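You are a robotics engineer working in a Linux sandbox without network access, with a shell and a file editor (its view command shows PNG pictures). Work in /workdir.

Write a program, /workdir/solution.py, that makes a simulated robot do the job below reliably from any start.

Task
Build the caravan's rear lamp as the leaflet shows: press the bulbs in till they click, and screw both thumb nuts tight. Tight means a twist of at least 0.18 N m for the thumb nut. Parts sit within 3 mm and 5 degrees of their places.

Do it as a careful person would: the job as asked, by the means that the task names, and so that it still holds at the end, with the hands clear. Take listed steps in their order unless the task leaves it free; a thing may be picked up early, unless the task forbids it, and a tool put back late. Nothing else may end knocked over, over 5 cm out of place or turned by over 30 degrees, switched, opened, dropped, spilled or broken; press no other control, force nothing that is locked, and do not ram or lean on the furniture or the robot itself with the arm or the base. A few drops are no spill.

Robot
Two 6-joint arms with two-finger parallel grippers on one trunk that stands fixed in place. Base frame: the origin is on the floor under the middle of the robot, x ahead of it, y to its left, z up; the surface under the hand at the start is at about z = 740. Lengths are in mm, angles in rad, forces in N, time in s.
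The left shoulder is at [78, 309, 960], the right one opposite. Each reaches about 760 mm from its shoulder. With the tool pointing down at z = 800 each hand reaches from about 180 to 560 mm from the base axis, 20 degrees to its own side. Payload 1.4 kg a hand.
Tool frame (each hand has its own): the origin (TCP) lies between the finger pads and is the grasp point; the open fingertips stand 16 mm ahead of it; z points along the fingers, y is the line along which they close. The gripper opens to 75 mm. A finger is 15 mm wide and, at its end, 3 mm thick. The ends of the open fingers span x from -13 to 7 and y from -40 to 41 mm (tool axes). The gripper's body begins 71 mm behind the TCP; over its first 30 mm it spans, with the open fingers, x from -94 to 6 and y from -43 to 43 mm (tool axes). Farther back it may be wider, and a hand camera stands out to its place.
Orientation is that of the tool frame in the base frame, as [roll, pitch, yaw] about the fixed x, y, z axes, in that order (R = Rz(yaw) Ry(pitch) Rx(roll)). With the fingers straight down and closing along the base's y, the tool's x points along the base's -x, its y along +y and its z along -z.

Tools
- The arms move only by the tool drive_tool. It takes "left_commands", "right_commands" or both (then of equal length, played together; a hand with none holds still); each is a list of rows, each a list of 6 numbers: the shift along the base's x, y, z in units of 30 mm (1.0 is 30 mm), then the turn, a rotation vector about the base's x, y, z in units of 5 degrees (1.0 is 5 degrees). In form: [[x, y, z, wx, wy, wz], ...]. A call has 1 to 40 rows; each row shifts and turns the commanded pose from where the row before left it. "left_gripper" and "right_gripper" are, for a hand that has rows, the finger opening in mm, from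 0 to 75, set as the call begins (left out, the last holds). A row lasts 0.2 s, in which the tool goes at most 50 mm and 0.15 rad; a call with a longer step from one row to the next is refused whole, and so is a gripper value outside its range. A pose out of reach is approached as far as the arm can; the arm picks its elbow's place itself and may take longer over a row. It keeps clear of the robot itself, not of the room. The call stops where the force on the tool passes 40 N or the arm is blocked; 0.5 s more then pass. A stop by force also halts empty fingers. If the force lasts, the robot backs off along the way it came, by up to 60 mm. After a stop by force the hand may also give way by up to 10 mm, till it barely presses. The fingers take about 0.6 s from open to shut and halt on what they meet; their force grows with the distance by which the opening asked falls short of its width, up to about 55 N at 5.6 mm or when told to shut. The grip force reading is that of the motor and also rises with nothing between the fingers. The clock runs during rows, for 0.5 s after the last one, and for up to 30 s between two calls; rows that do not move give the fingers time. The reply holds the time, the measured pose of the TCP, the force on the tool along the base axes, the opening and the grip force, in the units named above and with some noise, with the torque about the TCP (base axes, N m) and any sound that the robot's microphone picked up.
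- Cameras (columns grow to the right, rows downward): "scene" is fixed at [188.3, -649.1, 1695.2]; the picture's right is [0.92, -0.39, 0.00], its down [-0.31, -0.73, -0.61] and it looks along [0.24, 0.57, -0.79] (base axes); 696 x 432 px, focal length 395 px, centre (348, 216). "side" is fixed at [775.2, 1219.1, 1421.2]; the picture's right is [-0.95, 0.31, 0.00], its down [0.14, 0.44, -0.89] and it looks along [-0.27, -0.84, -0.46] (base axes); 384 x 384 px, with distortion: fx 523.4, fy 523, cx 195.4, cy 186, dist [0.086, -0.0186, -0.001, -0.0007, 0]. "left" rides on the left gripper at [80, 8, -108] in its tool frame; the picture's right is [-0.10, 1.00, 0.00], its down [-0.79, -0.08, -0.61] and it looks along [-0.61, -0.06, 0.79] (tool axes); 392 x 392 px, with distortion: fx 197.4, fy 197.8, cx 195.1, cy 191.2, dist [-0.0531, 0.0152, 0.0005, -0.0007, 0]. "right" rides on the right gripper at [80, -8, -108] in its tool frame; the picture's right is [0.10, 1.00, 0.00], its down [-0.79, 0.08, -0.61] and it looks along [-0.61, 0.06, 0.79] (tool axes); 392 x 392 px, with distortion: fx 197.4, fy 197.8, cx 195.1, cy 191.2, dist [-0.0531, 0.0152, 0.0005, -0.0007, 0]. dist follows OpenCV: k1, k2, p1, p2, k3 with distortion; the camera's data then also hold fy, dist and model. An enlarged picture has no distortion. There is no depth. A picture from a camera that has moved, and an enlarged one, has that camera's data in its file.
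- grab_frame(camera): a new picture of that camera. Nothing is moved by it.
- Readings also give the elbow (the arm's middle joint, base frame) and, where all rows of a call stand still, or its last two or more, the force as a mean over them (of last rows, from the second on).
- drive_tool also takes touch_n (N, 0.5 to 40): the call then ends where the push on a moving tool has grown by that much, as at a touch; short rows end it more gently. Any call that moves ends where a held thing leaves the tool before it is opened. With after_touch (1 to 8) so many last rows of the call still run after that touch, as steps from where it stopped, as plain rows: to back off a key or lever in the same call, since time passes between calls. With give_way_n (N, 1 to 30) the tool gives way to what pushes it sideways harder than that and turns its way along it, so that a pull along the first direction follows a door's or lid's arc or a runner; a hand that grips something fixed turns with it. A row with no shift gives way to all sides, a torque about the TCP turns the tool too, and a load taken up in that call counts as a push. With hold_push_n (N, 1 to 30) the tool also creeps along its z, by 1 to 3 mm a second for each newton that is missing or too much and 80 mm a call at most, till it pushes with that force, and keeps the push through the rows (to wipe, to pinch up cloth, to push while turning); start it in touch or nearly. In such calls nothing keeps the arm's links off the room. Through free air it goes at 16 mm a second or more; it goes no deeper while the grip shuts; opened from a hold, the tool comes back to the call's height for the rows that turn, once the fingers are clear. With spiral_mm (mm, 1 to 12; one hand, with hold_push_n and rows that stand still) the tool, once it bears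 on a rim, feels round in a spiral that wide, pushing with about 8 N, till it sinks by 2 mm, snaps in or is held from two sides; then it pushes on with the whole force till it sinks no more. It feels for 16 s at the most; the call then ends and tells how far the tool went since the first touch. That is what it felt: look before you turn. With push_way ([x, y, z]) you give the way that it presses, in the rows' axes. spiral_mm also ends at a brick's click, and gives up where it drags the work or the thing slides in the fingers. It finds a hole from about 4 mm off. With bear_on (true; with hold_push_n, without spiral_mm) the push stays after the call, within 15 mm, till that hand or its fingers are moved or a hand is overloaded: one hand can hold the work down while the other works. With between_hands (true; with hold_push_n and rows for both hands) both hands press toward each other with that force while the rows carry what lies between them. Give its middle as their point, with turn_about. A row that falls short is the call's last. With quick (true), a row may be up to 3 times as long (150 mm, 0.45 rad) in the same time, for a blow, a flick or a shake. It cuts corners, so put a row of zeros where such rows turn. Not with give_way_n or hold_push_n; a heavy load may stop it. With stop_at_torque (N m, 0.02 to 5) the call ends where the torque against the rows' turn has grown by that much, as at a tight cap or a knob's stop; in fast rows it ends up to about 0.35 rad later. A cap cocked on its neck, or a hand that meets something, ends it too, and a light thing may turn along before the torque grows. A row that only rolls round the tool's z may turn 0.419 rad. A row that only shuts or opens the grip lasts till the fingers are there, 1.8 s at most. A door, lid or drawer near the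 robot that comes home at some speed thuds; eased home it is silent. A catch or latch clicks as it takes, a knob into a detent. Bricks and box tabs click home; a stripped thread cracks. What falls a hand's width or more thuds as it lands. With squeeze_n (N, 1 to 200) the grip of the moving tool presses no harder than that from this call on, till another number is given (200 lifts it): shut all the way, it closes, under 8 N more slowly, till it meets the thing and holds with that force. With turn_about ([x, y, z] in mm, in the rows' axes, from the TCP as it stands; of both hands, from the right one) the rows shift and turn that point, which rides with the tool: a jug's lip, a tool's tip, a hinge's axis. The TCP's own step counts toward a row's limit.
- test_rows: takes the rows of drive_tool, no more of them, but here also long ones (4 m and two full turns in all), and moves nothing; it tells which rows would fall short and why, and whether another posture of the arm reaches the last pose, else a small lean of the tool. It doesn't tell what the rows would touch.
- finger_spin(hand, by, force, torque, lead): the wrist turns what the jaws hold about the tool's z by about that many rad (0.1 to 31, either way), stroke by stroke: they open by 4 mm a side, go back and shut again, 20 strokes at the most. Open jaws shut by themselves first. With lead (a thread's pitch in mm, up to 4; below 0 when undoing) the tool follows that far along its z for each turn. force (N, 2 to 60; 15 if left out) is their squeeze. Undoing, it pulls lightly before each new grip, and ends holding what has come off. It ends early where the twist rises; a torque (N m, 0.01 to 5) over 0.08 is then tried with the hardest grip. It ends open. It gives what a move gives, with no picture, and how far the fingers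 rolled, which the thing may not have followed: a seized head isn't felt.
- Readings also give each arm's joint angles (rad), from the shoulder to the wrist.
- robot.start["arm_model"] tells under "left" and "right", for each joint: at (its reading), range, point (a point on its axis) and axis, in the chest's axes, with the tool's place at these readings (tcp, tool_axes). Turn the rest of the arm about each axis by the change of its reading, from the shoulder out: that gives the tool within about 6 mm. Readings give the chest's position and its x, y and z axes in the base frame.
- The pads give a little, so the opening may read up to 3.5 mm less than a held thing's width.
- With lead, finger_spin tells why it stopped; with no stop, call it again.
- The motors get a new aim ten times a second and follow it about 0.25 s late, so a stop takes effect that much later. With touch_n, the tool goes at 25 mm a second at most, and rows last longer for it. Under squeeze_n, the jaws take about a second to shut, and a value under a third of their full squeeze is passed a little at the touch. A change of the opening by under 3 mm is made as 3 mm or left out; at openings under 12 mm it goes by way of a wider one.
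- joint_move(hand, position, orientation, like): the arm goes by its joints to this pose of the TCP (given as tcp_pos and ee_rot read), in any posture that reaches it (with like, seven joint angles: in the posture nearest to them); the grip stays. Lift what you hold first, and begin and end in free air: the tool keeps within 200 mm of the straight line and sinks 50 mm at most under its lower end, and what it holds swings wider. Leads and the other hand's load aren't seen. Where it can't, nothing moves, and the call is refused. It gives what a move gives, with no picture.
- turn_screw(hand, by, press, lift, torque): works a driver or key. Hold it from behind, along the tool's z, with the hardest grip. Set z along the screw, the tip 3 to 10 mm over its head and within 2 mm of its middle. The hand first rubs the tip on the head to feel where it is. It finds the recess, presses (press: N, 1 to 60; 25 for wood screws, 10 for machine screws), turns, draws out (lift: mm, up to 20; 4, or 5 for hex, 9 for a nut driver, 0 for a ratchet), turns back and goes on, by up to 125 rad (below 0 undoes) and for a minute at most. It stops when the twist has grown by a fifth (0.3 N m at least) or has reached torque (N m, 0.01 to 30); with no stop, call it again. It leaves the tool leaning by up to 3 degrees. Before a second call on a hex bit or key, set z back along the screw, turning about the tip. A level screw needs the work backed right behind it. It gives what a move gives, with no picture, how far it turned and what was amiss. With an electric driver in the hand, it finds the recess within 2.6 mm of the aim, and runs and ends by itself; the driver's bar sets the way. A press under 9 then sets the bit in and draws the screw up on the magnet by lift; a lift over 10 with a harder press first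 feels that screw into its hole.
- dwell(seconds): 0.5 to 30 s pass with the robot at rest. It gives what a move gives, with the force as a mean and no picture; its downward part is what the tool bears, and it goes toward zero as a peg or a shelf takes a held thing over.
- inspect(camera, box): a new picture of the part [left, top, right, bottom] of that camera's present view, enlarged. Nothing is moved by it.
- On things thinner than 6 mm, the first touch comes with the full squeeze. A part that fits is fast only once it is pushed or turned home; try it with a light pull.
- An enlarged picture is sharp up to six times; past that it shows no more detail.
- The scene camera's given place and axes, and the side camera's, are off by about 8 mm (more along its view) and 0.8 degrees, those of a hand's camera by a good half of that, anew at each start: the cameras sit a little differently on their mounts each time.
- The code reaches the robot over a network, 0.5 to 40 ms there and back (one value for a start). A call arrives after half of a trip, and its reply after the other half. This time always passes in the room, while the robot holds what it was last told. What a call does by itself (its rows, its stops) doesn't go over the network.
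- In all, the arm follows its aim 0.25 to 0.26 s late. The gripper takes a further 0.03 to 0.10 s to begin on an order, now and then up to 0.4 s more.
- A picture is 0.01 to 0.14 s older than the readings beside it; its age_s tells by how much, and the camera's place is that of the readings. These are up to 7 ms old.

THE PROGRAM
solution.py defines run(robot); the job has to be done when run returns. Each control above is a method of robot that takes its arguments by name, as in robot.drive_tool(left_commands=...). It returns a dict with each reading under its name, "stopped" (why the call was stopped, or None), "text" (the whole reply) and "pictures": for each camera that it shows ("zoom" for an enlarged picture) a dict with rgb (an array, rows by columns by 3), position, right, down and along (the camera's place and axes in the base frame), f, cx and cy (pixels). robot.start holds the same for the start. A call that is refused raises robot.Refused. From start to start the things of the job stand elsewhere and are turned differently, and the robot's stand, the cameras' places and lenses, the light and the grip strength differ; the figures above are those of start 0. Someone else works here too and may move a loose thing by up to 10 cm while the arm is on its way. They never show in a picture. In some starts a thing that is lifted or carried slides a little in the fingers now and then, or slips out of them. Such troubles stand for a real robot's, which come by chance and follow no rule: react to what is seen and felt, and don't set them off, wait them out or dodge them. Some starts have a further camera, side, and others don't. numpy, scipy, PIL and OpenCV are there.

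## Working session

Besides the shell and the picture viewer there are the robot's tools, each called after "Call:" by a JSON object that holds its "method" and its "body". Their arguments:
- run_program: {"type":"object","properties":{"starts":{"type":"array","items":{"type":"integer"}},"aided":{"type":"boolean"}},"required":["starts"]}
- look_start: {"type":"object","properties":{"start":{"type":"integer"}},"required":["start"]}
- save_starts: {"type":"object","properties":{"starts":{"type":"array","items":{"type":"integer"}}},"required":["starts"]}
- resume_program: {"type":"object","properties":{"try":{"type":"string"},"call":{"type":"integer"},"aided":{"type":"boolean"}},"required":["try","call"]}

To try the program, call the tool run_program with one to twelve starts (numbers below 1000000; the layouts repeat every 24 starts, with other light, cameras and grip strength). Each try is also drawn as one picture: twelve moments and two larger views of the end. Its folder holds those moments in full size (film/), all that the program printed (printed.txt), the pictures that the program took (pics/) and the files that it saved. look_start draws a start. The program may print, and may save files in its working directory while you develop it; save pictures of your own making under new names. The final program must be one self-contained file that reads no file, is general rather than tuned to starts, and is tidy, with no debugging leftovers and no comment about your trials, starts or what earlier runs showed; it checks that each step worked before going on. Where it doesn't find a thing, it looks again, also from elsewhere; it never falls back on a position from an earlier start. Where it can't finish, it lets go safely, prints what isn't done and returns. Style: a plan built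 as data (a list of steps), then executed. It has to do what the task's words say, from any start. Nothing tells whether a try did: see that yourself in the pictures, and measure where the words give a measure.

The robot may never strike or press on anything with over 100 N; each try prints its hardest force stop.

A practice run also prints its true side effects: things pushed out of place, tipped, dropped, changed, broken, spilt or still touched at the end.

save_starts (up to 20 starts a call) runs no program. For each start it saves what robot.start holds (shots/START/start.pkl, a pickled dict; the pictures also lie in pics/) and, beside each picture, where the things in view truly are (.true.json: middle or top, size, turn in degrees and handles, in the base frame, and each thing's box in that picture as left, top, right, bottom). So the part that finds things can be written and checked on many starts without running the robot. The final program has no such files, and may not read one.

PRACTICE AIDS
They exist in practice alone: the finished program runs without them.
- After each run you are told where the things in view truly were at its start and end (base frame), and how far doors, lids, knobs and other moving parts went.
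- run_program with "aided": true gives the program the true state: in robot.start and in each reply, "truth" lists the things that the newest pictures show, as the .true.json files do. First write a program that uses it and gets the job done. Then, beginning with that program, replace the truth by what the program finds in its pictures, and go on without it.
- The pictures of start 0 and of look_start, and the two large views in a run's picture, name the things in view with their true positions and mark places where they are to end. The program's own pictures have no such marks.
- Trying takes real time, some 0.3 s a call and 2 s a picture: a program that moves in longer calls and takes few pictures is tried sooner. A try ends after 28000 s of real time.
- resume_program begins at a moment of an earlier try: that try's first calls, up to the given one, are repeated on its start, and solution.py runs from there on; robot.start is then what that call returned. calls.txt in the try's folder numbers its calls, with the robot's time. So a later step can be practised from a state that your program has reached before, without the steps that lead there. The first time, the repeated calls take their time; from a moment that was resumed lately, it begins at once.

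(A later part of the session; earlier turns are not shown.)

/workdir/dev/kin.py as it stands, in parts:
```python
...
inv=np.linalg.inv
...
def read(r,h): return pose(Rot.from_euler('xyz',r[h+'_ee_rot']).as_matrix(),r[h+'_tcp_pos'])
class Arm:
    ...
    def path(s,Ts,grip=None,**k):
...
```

View /tmp/a.png

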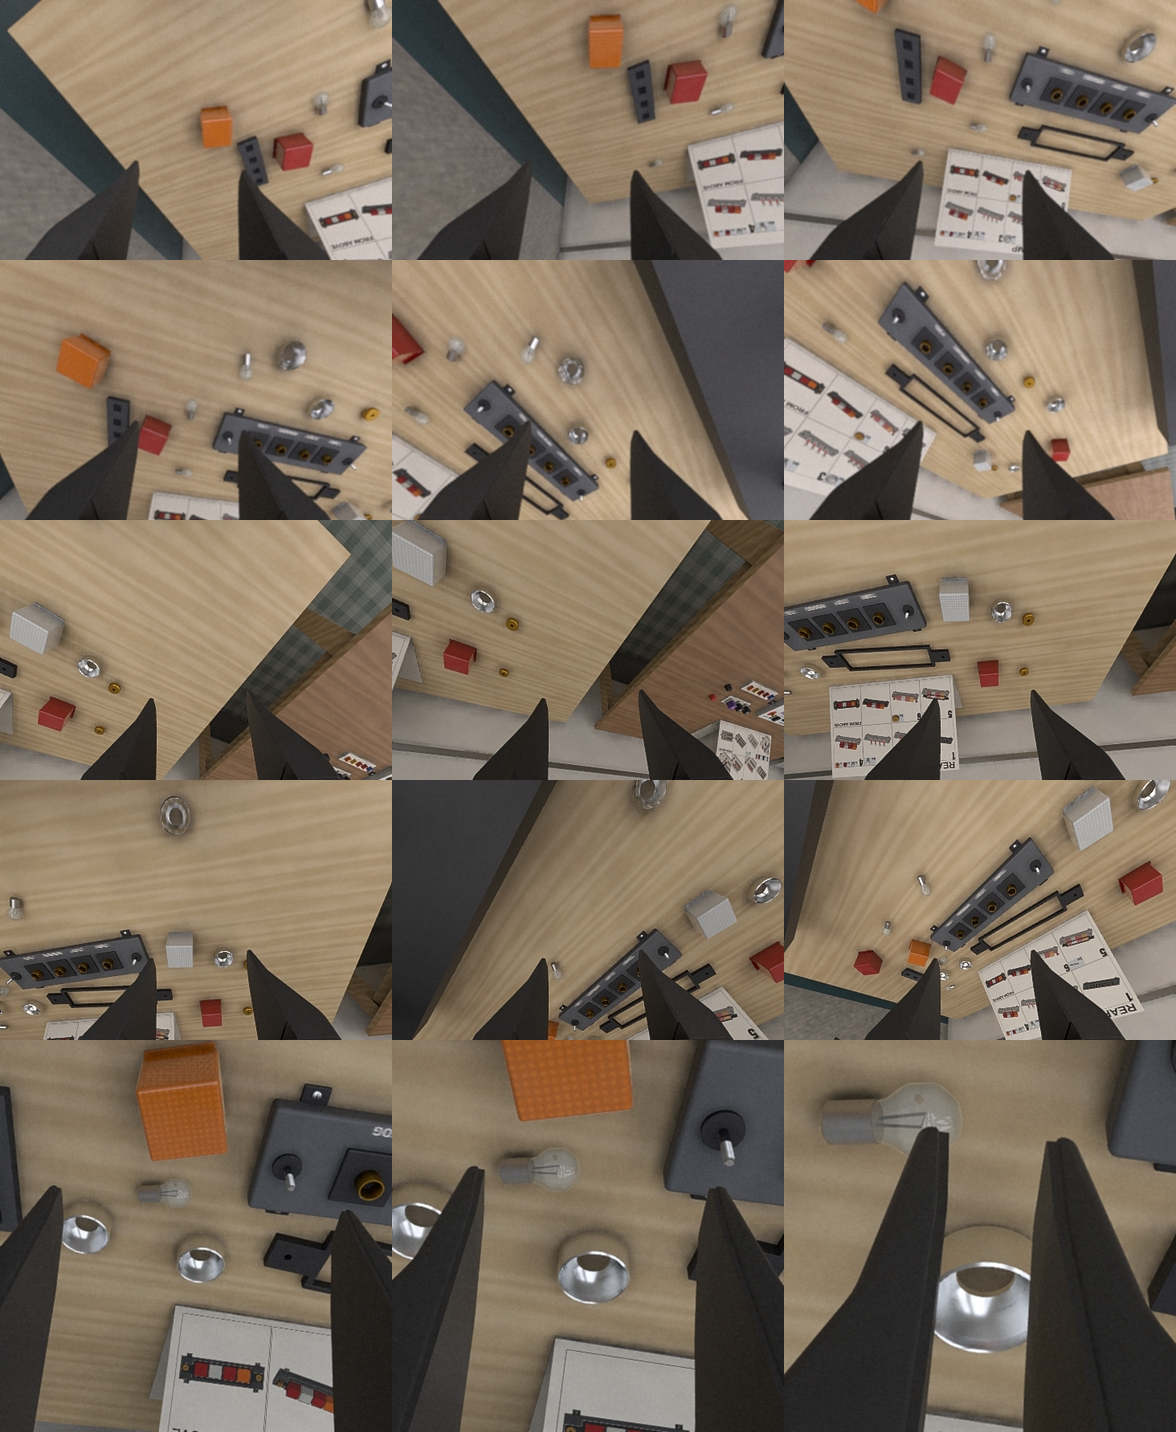

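```bash
mkdir -p /workdir/src; cd /workdir; cat > src/a_geometry.py <<'E'
import itertools
from dataclasses import dataclass

import cv2
import numpy as np
from numpy.linalg import inv, norm
from scipy.spatial import ConvexHull

# ---------------------------------------------------------------- geometry

TABLE = 740.0
DEG = np.pi / 180
UP = np.array([0.0, 0.0, 1.0])


class Trouble(Exception):
    """A step did not work; the message says what was seen or felt."""


def turn(axis, angle):
    """Rotations about axis 0, 1 or 2, for one angle or an array of them."""
    c, s = np.cos(angle), np.sin(angle)
    i, j = (axis + 1) % 3, (axis + 2) % 3
    R = np.zeros(np.shape(angle) + (3, 3))
    R[..., axis, axis] = 1
    R[..., i, i], R[..., j, j], R[..., j, i], R[..., i, j] = c, c, s, -s
    return R


def pose(p=(0, 0, 0), R=np.eye(3)):
    p = np.asarray(p, float)
    T = np.zeros(np.broadcast_shapes(p.shape[:-1], R.shape[:-2]) + (4, 4))
    T[..., :3, :3], T[..., :3, 3], T[..., 3, 3] = R, p, 1
    return T


def exp(x):
    """The pose of a six-vector: rotation vector, then shift."""
    return pose(x[3:], cv2.Rodrigues(np.array(x[:3], float))[0])


def log(T):
    R = T[:3, :3]
    v = np.array([R[2, 1] - R[1, 2], R[0, 2] - R[2, 0], R[1, 0] - R[0, 1]]) / 2
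    angle = np.arctan2(norm(v), (np.trace(R) - 1) / 2)
    return np.r_[v / np.sinc(angle / np.pi), T[:3, 3]]


def moved(T, X):
    """Points X as placed by the pose T, or by each of several poses."""
    X = np.asarray(X, float)
    if X.ndim == 1:
        return T[..., :3, :3] @ X + T[..., :3, 3]
    return X @ np.swapaxes(T[..., :3, :3], -1, -2) + T[..., None, :3, 3]


def raised(T, dz):
    return pose([0, 0, dz]) @ T


def on_table(x, y, yaw=0.0):
    return pose([x, y, TABLE], turn(2, yaw))


def yaw_of(T):
    return np.arctan2(T[1, 0], T[0, 0])


def leaning(heading, lean):
    """Fingers down and closing level, tipped toward the heading by lean; the camera trails."""
    return turn(2, heading) @ turn(1, np.pi - np.asarray(lean))


def between(A, B, share):
    """The pose that share of the way from A to B, on a straight line."""
    return A @ exp(log(inv(A) @ B) * share)


def slopes(f, x, step=1e-4):
    y = f(x)
    return np.array([(f(x + step * e) - y) / step for e in np.eye(len(x))]).T


# Joints are counted alike for both arms: waist, shoulder, elbow, pitch, side, roll.
SIDE = {"right": 1, "left": -1}
HUB, UPPER, FORE, WRIST, CRANK = 20.0, 264.0, 252.25, 74.0, 0.2402
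TCP = np.array([44.0, 0.0, 166.3])
LOW = np.array([-2.4, -1.2, 0.40, -1.50, -1.45, -2.02])
HIGH = np.array([2.4, 1.95, 2.95, 1.50, 1.45, 2.02])


def waist(hand):
    return np.array([60.0, -300.0 * SIDE[hand], 960.0])


def forward(hand, q):
    q = np.moveaxis(np.asarray(q), -1, 0)
    angles = q[1], q[1] + q[2] - CRANK, q[1] + q[2] + q[3]
    r = HUB + sum(n * np.sin(a) for n, a in zip((UPPER, FORE, WRIST), angles))
    z = sum(n * np.cos(a) for n, a in zip((UPPER, FORE, WRIST), angles))
    R = turn(2, q[0]) @ turn(1, angles[2]) @ turn(0, q[4]) @ turn(2, q[5])
    return pose(waist(hand) + np.stack([r * np.cos(q[0]), r * np.sin(q[0]), z], -1) + R @ TCP, R)


def inverse(hand, T):
    """Joint angles for tool poses; out of reach, the elbow comes out beyond straight."""
    W = T[..., :3, 3] - T[..., :3, :3] @ TCP - waist(hand)
    swing = np.arctan2(W[..., 1], W[..., 0])
    M = turn(2, -swing) @ T[..., :3, :3]
    pitch = np.arctan2(M[..., 0, 2], M[..., 2, 2]) % (2 * np.pi)
    r = np.hypot(W[..., 0], W[..., 1]) - HUB - WRIST * np.sin(pitch)
    z = W[..., 2] - WRIST * np.cos(pitch)
    bend = np.arccos(np.clip((r * r + z * z - UPPER ** 2 - FORE ** 2) / (2 * UPPER * FORE), -1, 1))
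    shoulder = np.arctan2(r, z) - np.arctan2(FORE * np.sin(bend), UPPER + FORE * np.cos(bend))
    return np.stack([swing, shoulder, bend + CRANK, pitch - shoulder - bend - CRANK,
                     -np.arcsin(M[..., 1, 2]), np.arctan2(M[..., 1, 0], M[..., 1, 1])], -1)


def jacobian(hand, q):
    """Turn (base axes) and shift of the TCP for each joint's motion."""
    T = forward(hand, q)
    J = slopes(lambda a: log(inv(T) @ forward(hand, a)), q)
    return np.vstack([T[:3, :3] @ J[:3], T[:3, :3] @ J[3:]])


E
cat > /tmp/s.py <<'E'
exec(open('/workdir/src/a_geometry.py').read())
import pickle,sys; sys.path.insert(0,'/workdir/dev')
import kin
np.set_printoptions(precision=2,suppress=True,linewidth=170)
for fs in (['runs/005_start0/log.pkl'],['runs/007_start%d/log.pkl'%s for s in range(12)]):
  X=[];Y=[]
  for f in fs:
    for l in pickle.load(open(f,'rb')):
        if 'pic' in l: continue
        h=l['h'];r=l['r'];q=inverse(h,kin.read(r,h));J=jacobian(h,q)
        tau=J.T@np.r_[np.array(r[h+'_ft_torque'])*1000,r[h+'_force']]/1000
        X.append(inverse(h,l['cmd'])-q);Y.append(tau)
  X=np.array(X);Y=np.array(Y)
  print('kp',(X*Y).sum(0)/(X*X).sum(0),'corr',np.array([np.corrcoef(X[:,i],Y[:,i])[0,1] for i in range(6)]),'lag',1000*X.mean(0),1000*X.std(0),'tau',Y.std(0))
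E
python3 /tmp/s.py
```

```text
kp [-30.75  25.92 -43.86  24.03   0.59  -3.58] corr [-0.4   0.66 -0.61  0.28  0.03 -0.23] lag [-0.53  0.06 -3.87  2.46 -0.24 -0.64] [ 4.17 13.95 13.27  9.5   7.25  7.17] tau [0.32 0.55 1.   0.8  0.12 0.11]
kp [-20.25  17.33 -40.09  35.72   3.72  -3.76] corr [-0.55  0.29 -0.58  0.27  0.19 -0.42] lag [ 0.16  0.93 -2.56  1.16  0.05  0.42] [ 5.21  6.36 10.14  4.02  4.84  4.65] tau [0.19 0.36 0.69 0.47 0.1  0.04]
```

```bash
cd /workdir; cat > /tmp/s.py <<'E'
exec(open('/workdir/src/a_geometry.py').read())
import pickle,sys; sys.path.insert(0,'/workdir/dev')
import kin
from scipy.optimize import least_squares
np.set_printoptions(precision=2,suppress=True,linewidth=170)
for fs in (['runs/005_start0/log.pkl'],['runs/007_start%d/log.pkl'%s for s in range(12)]):
  X=[];Y=[];Js=[]
  for f in fs:
    for l in pickle.load(open(f,'rb')):
        if 'pic' in l: continue
        h=l['h'];r=l['r'];q=inverse(h,kin.read(r,h));J=jacobian(h,q);J[3:]/=1000
        X.append(inverse(h,l['cmd'])-q);Y.append(np.r_[r[h+'_ft_torque'],r[h+'_force']]);Js.append(J)
  X=np.array(X);Y=np.array(Y);Js=np.array(Js)
  def pred(x): return np.array([-np.linalg.solve(J@J.T+x[6]**2*np.eye(6),J@(x[:6]*l)) for J,l in zip(Js,X)])
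  s=least_squares(lambda x:((pred(x)-Y)*[15,15,15,1,1,1]).ravel(),[80,80,80,10,10,10,.05]);print(s.x,(pred(s.x)-Y).std(0),Y.std(0))
E
python3 /tmp/s.py
```

```text
[ 2.7   4.73 51.21 -3.55  3.04  3.35  0.19] [0.05 0.06 0.03 2.38 1.6  0.77] [0.03 0.03 0.03 2.9  1.84 0.82]
[ 3.76  3.63 83.88 -0.37  2.83  4.29  0.2 ] [0.03 0.03 0.03 1.49 0.87 1.36] [0.03 0.03 0.03 1.74 1.05 1.67]
```

```bash
cd /workdir; cat > src/b_vision.py <<'E'
# ---------------------------------------------------------------- shapes in pictures


class Solid:
    """A convex body, or a flat patch. Its cue names the measure that is higher inside its outline."""

    def __init__(self, points, cue=None, rounding=0.0, weight=1.0, opaque=True):
        self.points, self.cue = np.array(points, float), cue
        self.rounding, self.weight, self.faces = rounding, weight, None
        if opaque and np.linalg.matrix_rank(self.points - self.points[0], 1e-6) == 3:
            self.faces = np.unique(ConvexHull(self.points).equations.round(5), axis=0) - [0, 0, 0, rounding]

    def hides(self, T, X):
        """Which of the points X lie behind this body, posed by T; all in a camera's frame."""
        normals = self.faces[:, :3] @ T[:3, :3].T
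        closing = X @ normals.T
        with np.errstate(all="ignore"):
            t = (normals @ T[:3, 3] - self.faces[:, 3]) / closing
        enters, leaves = np.where(closing < 0, t, 0).max(1), np.where(closing > 0, t, 9).min(1)
        return (enters < leaves) & (enters < 1 - 1.5 / norm(X, axis=1))


def block(dx, dy, z, at=(0, 0), rounding=0.0, **more):
    z = (z[0] + rounding, z[-1] - rounding)
    return Solid([[at[0] + i * (dx / 2 - rounding), at[1] + j * (dy / 2 - rounding), h]
                  for i in (-1, 1) for j in (-1, 1) for h in z], rounding=rounding, **more)


def rings(profile, at=(0, 0), **more):
    """A turned body from its (diameter, height) pairs."""
    a = np.arange(40) * np.pi / 20
    return Solid([[at[0] + d / 2 * np.cos(t), at[1] + d / 2 * np.sin(t), z] for d, z in profile for t in a], **more)


def drum(d, z, at=(0, 0), **more):
    return rings([(d, h) for h in z], at, **more)


def placed(shape, T):
    return [(solid, T) for solid in shape]


class View:
    """One undistorted picture."""

    def __init__(self, picture):
        self.rgb = np.asarray(picture["rgb"])
        self.f, self.centre = picture["f"], np.array([picture["cx"], picture["cy"]])
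        self.size = np.array(self.rgb.shape[1::-1])
        self.cues = {}

    def pixels(self, X):
        return X[..., :2] / X[..., 2:] * self.f + self.centre

    def cue(self, name):
        if name not in self.cues:
            r, g, b = cv2.split(cv2.GaussianBlur(self.rgb.astype(np.float32), (0, 0), 0.7))
            self.cues[name] = CUES[name](r, g, b)
        return self.cues[name]

    def corners(self, solid, T):
        """The body's corners in the camera's frame, cut off just before the lens."""
        C = moved(T, solid.points)
        near = C[:, 2] < 15
        if not near.any():
            return C
        a, b = C[near][:, None], C[~near][None]
        return np.vstack([C[~near], (a + (b - a) * (15 - a[..., 2:]) / (b - a)[..., 2:]).reshape(-1, 3)])

    def outline(self, solid, T, step):
        """Points on the body's outline (camera frame) and their outward normals in the picture."""
        C = self.corners(solid, T)
        if len(C) == 0:
            return np.zeros((0, 3)), np.zeros((0, 2))
        P = self.pixels(C)
        a = cv2.convexHull(P.astype(np.float32), returnPoints=False)[:, 0]
        b = np.roll(a, -1)
        length = norm(P[b] - P[a], axis=1)
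        run = np.r_[0, np.cumsum(length)]
        t = np.arange(step / 2, run[-1], step)
        k = np.searchsorted(run, t) - 1
        u, a, b = (t - run[k]) / length[k], a[k], b[k]
        u = u * C[a, 2] / ((1 - u) * C[b, 2] + u * C[a, 2])
        X = C[a] + (C[b] - C[a]) * u[:, None]
        n = (P[b] - P[a])[:, ::-1] * [1, -1] / length[k, None]
        N = np.c_[n, -(n * X[:, :2]).sum(1) / X[:, 2]]
        X = X + solid.rounding * N / norm(N, axis=1)[:, None]
        p = self.pixels(X)
        inside = ((p > 3) & (p < self.size - 3)).all(1)
        return X[inside], n[inside]

    def edges(self, shape, T, screens, step=5):
        """The unhidden outline of each of the shape's bodies that has a cue."""
        bodies = [(b, B) for b, B in placed(shape, T) + screens if b.faces is not None]
        bounds = [self.bounds(b, B) for b, B in bodies]
        for solid in shape:
            if solid.cue:
                X, n = self.outline(solid, T, step)
                p, shown = self.pixels(X), np.ones(len(X), bool)
                for (body, B), (low, high) in zip(bodies, bounds):
                    near = shown & ((p > low) & (p < high)).all(1)
                    if body is not solid and near.any():
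                        shown[near] = ~body.hides(B, X[near])
                if shown.any():
                    yield solid, X[shown], n[shown]

    def bounds(self, solid, T):
        C = self.corners(solid, T)
        if len(C) == 0:
            return np.inf, -np.inf
        p, pad = self.pixels(C), 2 * solid.rounding * self.f / C[:, 2].min()
        return p.min(0) - pad, p.max(0) + pad

    def mask(self, bodies, grow=0):
        mask = np.zeros(self.rgb.shape[:2], np.uint8)
        for solid, T in bodies:
            C = self.corners(solid, T)
            if len(C):
                hull = cv2.convexHull((self.pixels(C) * 4 - 2).astype(np.int32))
                cv2.fillConvexPoly(mask, hull, 1, shift=2)
                rim = int(2 * (grow + solid.rounding * self.f / C[:, 2].mean()))
                if rim:
                    cv2.polylines(mask, [hull], True, 1, rim, shift=2)
        return mask > 0

    def feel(self, cue, p, n, reach):
        """How far along n from the pixels p the cue drops most sharply, and by how much."""
        s = np.arange(-reach - 1, reach + 1.01, 0.5)
        side = np.array([-1.5, 0, 1.5])[:, None, None] * n[:, ::-1] * [-1, 1]
        q = ((p + side)[:, :, None] + n[:, None] * s[:, None] - 0.5).astype(np.float32).reshape(-1, len(s), 2)
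        profile = cv2.remap(self.cue(cue), q, None, cv2.INTER_LINEAR, borderMode=cv2.BORDER_REPLICATE)
        profile = profile.reshape(3, len(p), len(s), -1).mean(0)
        drop = profile[:, :-2] - profile[:, 2:]
        drop = drop[..., 0] if drop.shape[2] == 1 else norm(drop, axis=2)
        peak = (drop[:, 1:-1] >= drop[:, :-2]) & (drop[:, 1:-1] > drop[:, 2:])
        merit = peak * np.sqrt(np.maximum(drop[:, 1:-1], 0)) * np.exp(-0.5 * (s[2:-2] / reach) ** 2)
        i, j = np.arange(len(p)), merit.argmax(1) + 1
        a, b, c = drop[i, j - 1], drop[i, j], drop[i, j + 1]
        return s[j + 1] + 0.25 * (a - c) / np.minimum(a - 2 * b + c, -1e-6), b * (merit.max(1) > 0)


CUES = {
    "dark": lambda r, g, b: -(r + g + b) / 3,
    "light": lambda r, g, b: (r + g + b) / 3,
    "slate": lambda r, g, b: b - r - g / 2,
    "brass": lambda r, g, b: r - b,
    "any": lambda r, g, b: cv2.merge([(r + g + b) / 4, r - g, g - b]),
}


@dataclass
class Fit:
    T: np.ndarray        # the thing in the camera's frame
    info: np.ndarray     # what the edges tell about its six-vector
    share: float         # share of the outline that lies on an edge
    count: int           # outline points looked at


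def spread(tilt, yaw, level, height):
    """Covariance of a pose from its uncertainties in degrees and mm."""
    return np.diag(np.square([tilt * DEG, tilt * DEG, yaw * DEG, level, level, height]))


def fit(views, shape, guess, doubt, screens=(), reach=8, start=None):
    """Shift a shape, posed in the camera's frame, till its outline lies on the pictures' edges."""
    T, prior = guess if start is None else start, inv(doubt)
    finest = max(view.f for view in views)
    for span in [s for s in (24, 24, 16, 16, 12, 12, 8, 8, 5, 5, 3, 3, 2, 2) if s <= reach]:
        rows = [np.zeros((0, 9))]
        for view in views:
            width = max(2, round(span * view.f / finest))
            for solid, X, n in view.edges(shape, T, list(screens), 5 if span <= 3 else 8):
                miss, contrast = view.feel(solid.cue, view.pixels(X), n, width)
                N = view.f * np.c_[n, -(n * X[:, :2]).sum(1) / X[:, 2]] / X[:, 2:] @ T[:3, :3]
                rows.append(np.c_[np.cross(moved(inv(T), X), N), N, miss, np.clip((contrast - 1) / 3, 0, 1),
                                  np.full(len(X), solid.weight)] * np.r_[np.full(7, 1.0), 1, 1])
        rows = np.vstack(rows)
        J, miss, sharp, weight = rows[:, :6], rows[:, 6], rows[:, 7], rows[:, 8]
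        x, drift = np.zeros(6), log(inv(guess) @ T)
        for scale in (0.7, 0.5, 0.35, 0.25, 0.25):
            w = sharp * weight / (1 + ((miss - J @ x) / (span * scale)) ** 2) ** 2
            info = (J.T * w) @ J
            x = np.linalg.solve(info + prior, (J.T * w) @ miss - prior @ drift)
        T = T @ exp(x)
    share = (weight * sharp * (abs(miss - J @ x) < 0.8)).sum() / max(weight.sum(), 1e-9)
    return Fit(T, info, share, len(miss))


E
sed -i 's/ \* np.r_\[np.full(7, 1.0), 1, 1\])/)/' src/b_vision.py
cat > src/c_shapes.py <<'E'
# ---------------------------------------------------------------- the kit and the gripper

SOCKETS = (93.0, 31.0, -31.0, -93.0)     # along the lamp, from its left end
STUDS = (160.0, -160.0)
PAD_TOP, SOCKET_TOP, STUD_TOP = 22.8, 38.0, 49.3

LAMP = [block(95.5, 363.5, (-0.8, 18.7), rounding=3.5, cue="slate", weight=0.4)]
for y in SOCKETS:
    LAMP += [block(49.6, 49.6, (20, PAD_TOP), (0, y), cue="dark"),
             drum(20, (24.6, SOCKET_TOP), (0, y), cue="brass", weight=0.7)]
for y in STUDS:
    LAMP += [drum(24.1, (20, 22.1), (0, y), cue="dark"), drum(6, (35.3, STUD_TOP), (0, y), cue="light", weight=0.5)]
    LAMP += [block(16, 21.5, (0, 1.9), (x, y * 15 / 16), cue="dark", weight=0.4) for x in (-53.7, 53.7)]

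GRIPPER_BODY = Solid(list(itertools.product((-94, 9), (-70, 70), (-60, -110))))


def gripper(opening):
    """Bodies that cover the gripper in its own camera's view, in the tool's frame."""
    tip = [(x, y, 17.5) for x in (-13, 5) for y in (-1, 4)]
    shank = [(x, y, -22) for x in (-25, 8) for y in (-1, 10)]
    root = [(x, y, z) for x, z in ((9, -42), (9, -70), (-90, -70)) for y in (-1, 31)]
    return [GRIPPER_BODY] + [Solid([(x, s * (opening / 2 + y), z) for x, y, z in piece])
                             for s in (-1, 1) for piece in (tip + shank, shank + root)]


E
cat > src/d_arm.py <<'E'
# ---------------------------------------------------------------- the arms

STICK = np.array([5, 15, -15, 12, 8, 8]) * 1e-3     # lag at which a joint breaks free (rad)
ENCODER = np.array([0.7, 0.6, 0.6, 1.2, 1.2, 0.8]) * 1e-3


def camera_of(picture):
    u, _, vt = np.linalg.svd(np.array([picture["right"], picture["down"], picture["along"]], float).T)
    return pose(picture["position"], u @ vt)


def reading_of(reply, hand):
    roll, pitch, yaw = reply[hand + "_ee_rot"]
    return pose(reply[hand + "_tcp_pos"], turn(2, yaw) @ turn(1, pitch) @ turn(0, roll))


def weight_torque(q):
    """Roughly what the arm's own weight puts on shoulder, elbow and pitch (N m)."""
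    q = np.moveaxis(np.asarray(q), -1, 0)
    pitch = 1.7 * np.sin(q[1] + q[2] + q[3])
    elbow = pitch + 5.1 * np.sin(q[1] + q[2] - CRANK)
    return np.stack([elbow + 8.5 * np.sin(q[1]), elbow, pitch], -1)


class Arm:
    """One arm. Poses are true ones; its errors (zeros, camera mount, sag, play) come from Calibration."""

    DOUBT = np.r_[np.array([0.7, 0.7, 1, 2.5, 2.5, 5]) * DEG, [0.4 * DEG] * 3, [3.0] * 3,
                  np.array([0.04, 0.1, 0.2, 0.2]) * DEG]

    def __init__(self, robot, hand, errors):
        self.robot, self.hand, self.errors = robot, hand, errors
        self.reply = robot.start
        self.command = reading_of(self.reply, hand)
        self.mount = inv(self.command) @ camera_of(robot.start["pictures"][hand])
        self.play = 0.0

    def value(self, name):
        return self.reply[f"{self.hand}_{name}"]

    def motors(self):
        return inverse(self.hand, reading_of(self.reply, self.hand))

    def offsets(self, q, errors=None):
        e = self.errors if errors is None else errors
        sag = weight_torque(q) * e[12:15]
        return e[:6] + np.concatenate([np.full_like(sag[..., :1], -e[15] * self.play), sag, 0 * sag[..., :2]], -1)

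    def tool(self, q=None, errors=None):
        q = self.motors() if q is None else q
        return forward(self.hand, q + self.offsets(q, errors))

    def lens(self, errors=None):
        """The camera in the tool's frame."""
        return self.mount @ exp((self.errors if errors is None else errors)[6:12])

    def joints(self, T):
        """Motor angles that bring the tool to T."""
        q = inverse(self.hand, T)
        return q - self.offsets(q)

    def slack(self, T):
        """How far the joints stay from their ends at T (rad); below zero it is out of reach."""
        q = self.joints(T)
        return np.minimum(q - LOW, HIGH - q).min(-1)

    def take(self, reply):
        before = self.motors()[0]
        self.reply = reply
        self.play = np.clip(self.play + (self.motors()[0] - before) / 0.003, -1, 1)
        return reply

    def play_rows(self, poses, grip=None, **options):
        """Lead the commanded pose through these poses, one a row. Returns why it stopped, or None."""
        for first in range(0, len(poses), 40):
            rows = []
            for T in poses[first:first + 40]:
                twist = log(pose(R=T[:3, :3] @ self.command[:3, :3].T))[:3]
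                rows.append([*((T[:3, 3] - self.command[:3, 3]) / 30).tolist(), *(twist / (5 * DEG)).tolist()])
                self.command = T
            call = {self.hand + "_commands": rows, **options}
            if grip is not None:
                call[self.hand + "_gripper"] = float(np.clip(grip, 0, 75))
            if self.take(self.robot.drive_tool(**call))["stopped"]:
                self.command = reading_of(self.reply, self.hand)
                return self.reply["stopped"]
        return None

    def sweep(self, waypoints, step=40.0, **options):
        """Go through these motor angles, evenly in the joints."""
        path, a = [], inverse(self.hand, self.command)
        for b in waypoints:
            fine = forward(self.hand, np.linspace(a, b, 21))
            pace = max(np.max(abs(log(inv(A) @ B)) / ([0.085] * 3 + [step * 0.7] * 3)) for A, B in zip(fine, fine[1:]))
            path += list(np.linspace(a, b, int(20 * pace) + 2)[1:])
            a = b
        return self.play_rows(list(forward(self.hand, np.array(path))), **options)

    def shake(self, q):
        """Swing the command about q ever less, so that sticking joints come to rest near it."""
        swing = np.array([1.5 * (1 - i / 8) * (-1) ** i for i in range(9)])
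        return self.play_rows(list(forward(self.hand, q + swing[:, None] * STICK)))

    def grip(self, opening, **options):
        return self.play_rows([self.command] * 2, opening, **options)

    def picture(self, box):
        reply = self.robot.inspect(camera=self.hand, box=[int(v) for v in box])
        return View(reply["pictures"]["zoom"])

    def screens(self):
        """The gripper as it stands before its own camera."""
        return placed(gripper(self.value("opening")), inv(self.lens()))


class Calibration:
    """A Kalman filter over the lamp's place and both arms' errors, fed by pictures of the lamp."""

    def __init__(self, robot):
        n = len(Arm.DOUBT)
        self.state = np.zeros(3 + 2 * n)
        self.cover = np.diag(np.r_[100, 100, 0.3, Arm.DOUBT, Arm.DOUBT] ** 2)
        self.slices = {hand: slice(3 + i * n, 3 + (i + 1) * n) for i, hand in enumerate(SIDE)}
        self.arms = {hand: Arm(robot, hand, self.state[part]) for hand, part in self.slices.items()}

    def lamp(self):
        return on_table(*self.state[:3])

    def expect(self, arm, state, q):
        errors = state[self.slices[arm.hand]]
        return inv(arm.tool(q, errors) @ arm.lens(errors)) @ on_table(*state[:3])

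    def linear(self, arm, state):
        """The lamp as expected in the arm's camera, its slopes by the state, and the readings' scatter."""
        q = arm.motors()
        T = self.expect(arm, state, q)
        H = slopes(lambda s: log(inv(T) @ self.expect(arm, s, q)), state)
        G = slopes(lambda a: log(inv(T) @ self.expect(arm, state, a)), q) * ENCODER
        return T, H, G @ G.T + spread(0.02, 0.02, 0.1, 0.1)

    def learn(self, arm, seen, info):
        """Take in the lamp's pose as seen by the arm's camera."""
        state = self.state.copy()
        for _ in range(3):
            T, H, scatter = self.linear(arm, state)
            gain = self.cover @ H.T @ inv(H @ self.cover @ H.T + scatter + inv(info + 1e-6 * np.eye(6)))
            state = self.state + gain @ (log(inv(T) @ seen) + H @ (state - self.state))
        self.state[:] = state
        self.cover = self.cover - gain @ H @ self.cover


E
cat > dev/load.py <<'E'
import glob,pickle,json,sys,time
for _f in sorted(glob.glob('/workdir/src/[a-y]_*.py')): exec(compile(open(_f).read(),_f,'exec'))
from PIL import Image
np.set_printoptions(precision=2,suppress=True,linewidth=170)
def overlay(v,items,screens=(),sc=2,col=(0,255,0)):
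    im=cv2.resize(v.rgb,None,fx=sc,fy=sc,interpolation=cv2.INTER_CUBIC)
    for shape,T in items:
        for s,X,n in v.edges(shape,T,list(screens),3):
            for p in v.pixels(X): im[int(p[1]*sc),int(p[0]*sc)]=col
    return im
def sheet(ims,cols,path='/tmp/a.png'):
    h=max(i.shape[0] for i in ims);w=max(i.shape[1] for i in ims);M=np.zeros((h*((len(ims)+cols-1)//cols),w*cols,3),np.uint8)
    for k,i in enumerate(ims): M[k//cols*h:k//cols*h+i.shape[0],k%cols*w:k%cols*w+i.shape[1]]=i if i.ndim==3 else i[...,None]
    Image.fromarray(M).save(path)
def truth(s): return json.load(open(f'/workdir/shots/{s%24}/pics/000_scene.true.json'))['things']
class Stub:
    def __init__(s,n): s.start=pickle.load(open(f'/workdir/shots/{n}/start.pkl','rb'))
E
cat > /tmp/t.py <<'E'
exec(open('/workdir/dev/load.py').read())
ims=[]
for s in range(12):
    L=[l for l in pickle.load(open(f'runs/007_start{s}/log.pkl','rb')) if 'pic' in l]
    cal=Calibration(Stub(s))
    for k in (6,27):
        l=L[k+1];v=View(l['pic']);a=cal.arms[l['h']];a.reply=l['r']
        im=cv2.GaussianBlur(v.rgb.astype(np.float32),(0,0),1)+4;lg=np.log(im);u=lg[...,0]-lg[...,1];w=lg[...,2]-lg[...,1]
        m=(u>.05)&(u<.3)&(w<-.1)&(w>-.5)&(im[...,1]>90)
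        print(s,l['h'],np.median(im[m],0),np.median(u[m]).round(3),np.median(w[m]).round(3),u[m].std().round(3),w[m].std().round(3),end=' | ')
    print()
    if s in(1,7):
      for k in(7,13,19+0):
        l=L[k];v=View(l['pic']);a=cal.arms[l['h']];a.reply=l['r']
        im=cv2.GaussianBlur(v.rgb.astype(np.float32),(0,0),1)+4;lg=np.log(im);u=lg[...,0]-lg[...,1];w=lg[...,2]-lg[...,1]
        m=(u>.05)&(u<.3)&(w<-.1)&(w>-.5)&(im[...,1]>90)
        o=v.rgb.copy();o[v.mask(a.screens())]//=2;o[v.mask(a.screens()),2]+=80
        ims+=[o,np.clip(128+(u-np.median(u[m]))*500,0,255).astype(np.uint8),np.clip(128+(w-np.median(w[m]))*400,0,255).astype(np.uint8)] if k!=13 else []
sheet(ims,3)
E
python3 /tmp/t.py
```

```text
0 right [166.73 140.51 108.35] 0.169 -0.256 0.018 0.032 | 0 left [171.14 153.77 124.26] 0.106 -0.203 0.013 0.024 | 
1 right [175.66 148.25 115.28] 0.168 -0.247 0.013 0.023 | 1 left [190.92 170.54 135.54] 0.113 -0.218 0.014 0.027 | 
2 right [156.8  135.01 107.75] 0.148 -0.223 0.013 0.019 | 2 left [163.85 141.74 111.69] 0.145 -0.228 0.015 0.028 | 
3 right [132.47 116.95  94.56] 0.121 -0.208 0.012 0.019 | 3 left [164.68 143.71 113.76] 0.138 -0.232 0.014 0.025 | 
4 right [151.43 134.44 109.52] 0.116 -0.201 0.013 0.019 | 4 left [141.3  121.08  94.8 ] 0.155 -0.239 0.014 0.026 | 
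5 right [169.9  144.   113.96] 0.163 -0.23 0.012 0.02 | 5 left [133.18 119.31  95.32] 0.111 -0.22 0.012 0.024 | 
6 right [163.62 139.96 110.24] 0.153 -0.233 0.011 0.021 | 6 left [213.48 183.92 145.23] 0.149 -0.227 0.014 0.028 | 
7 right [150.66 127.46  98.08] 0.168 -0.266 0.027 0.049 | 7 left [162.77 151.33 120.81] 0.073 -0.219 0.015 0.023 | 
8 right [136.01 118.42  91.54] 0.137 -0.255 0.014 0.025 | 8 left [167.36 146.91 116.72] 0.131 -0.222 0.012 0.026 | 
9 right [154.99 132.88 106.7 ] 0.151 -0.215 0.012 0.019 | 9 left [174.15 146.95 117.48] 0.167 -0.216 0.013 0.025 | 
10 right [153.86 131.42 105.03] 0.156 -0.221 0.012 0.019 | 10 left [158.16 142.05 115.77] 0.107 -0.196 0.012 0.023 | 
11 right [133.83 124.09  99.64] 0.073 -0.216 0.011 0.016 | 11 left [140.35 131.15 108.27] 0.067 -0.184 0.011 0.021 | 
```

View /tmp/a.png

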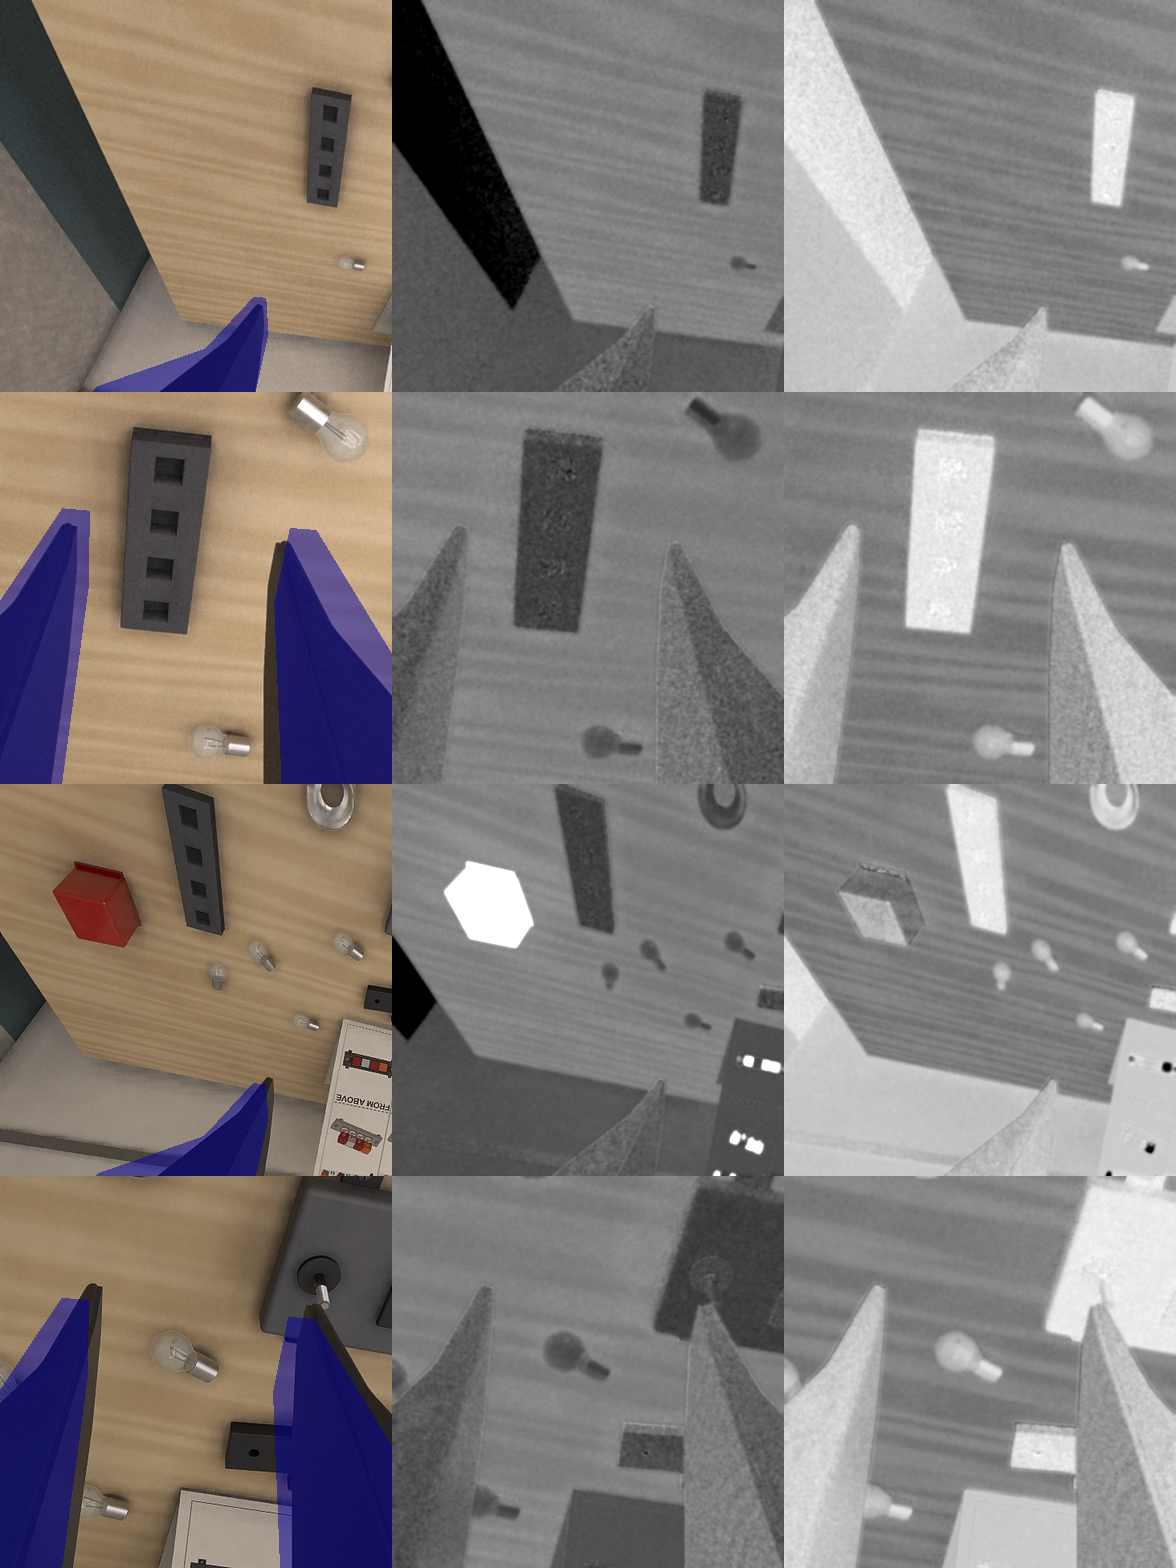

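```bash
cd /workdir && ls -la . src dev tools && wc -l src/*.py dev/*.py
```

```text
.:
total 44
drwxr-xr-x  9 agent agent 4096 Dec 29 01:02 .
drwxr-xr-x 22 root  root  4096 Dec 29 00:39 ..
drwxr-xr-x  3 agent agent 4096 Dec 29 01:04 dev
drwxr-xr-x  2 agent agent 4096 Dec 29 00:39 pics
drwxr-xr-x 19 agent agent 4096 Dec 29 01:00 runs
drwxr-xr-x 14 agent agent 4096 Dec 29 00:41 shots
-rw-r--r--  1 agent agent 1217 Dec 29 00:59 solution.py
drwxr-xr-x  2 agent agent 4096 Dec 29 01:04 src
drwxr-xr-x  3 agent agent 4096 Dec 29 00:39 start0
drwxr-xr-x  2 agent agent 4096 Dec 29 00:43 tools

dev:
total 32
drwxr-xr-x 3 agent agent 4096 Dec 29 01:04 .
drwxr-xr-x 9 agent agent 4096 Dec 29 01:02 ..
drwxr-xr-x 2 agent agent 4096 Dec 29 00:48 __pycache__
-rw-r--r-- 1 agent agent 1999 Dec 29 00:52 ba.py
-rw-r--r-- 1 agent agent 4735 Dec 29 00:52 edge0.py
-rw-r--r-- 1 agent agent 3389 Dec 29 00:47 kin.py
-rw-r--r-- 1 agent agent 1022 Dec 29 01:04 load.py

src:
total 40
drwxr-xr-x 2 agent agent 4096 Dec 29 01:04 .
drwxr-xr-x 9 agent agent 4096 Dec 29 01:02 ..
-rw-r--r-- 1 agent agent 4129 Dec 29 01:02 a_geometry.py
-rw-r--r-- 1 agent agent 8631 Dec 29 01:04 b_vision.py
-rw-r--r-- 1 agent agent 1302 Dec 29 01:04 c_shapes.py
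-rw-r--r-- 1 agent agent 6507 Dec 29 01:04 d_arm.py

tools:
total 12
drwxr-xr-x 2 agent agent 4096 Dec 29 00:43 .
drwxr-xr-x 9 agent agent 4096 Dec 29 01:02 ..
-rw-r--r-- 1 agent agent  533 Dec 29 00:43 mont.py
  125 src/a_geometry.py
  188 src/b_vision.py
   26 src/c_shapes.py
  151 src/d_arm.py
   32 dev/ba.py
   96 dev/edge0.py
   71 dev/kin.py
   17 dev/load.py
  706 total
```

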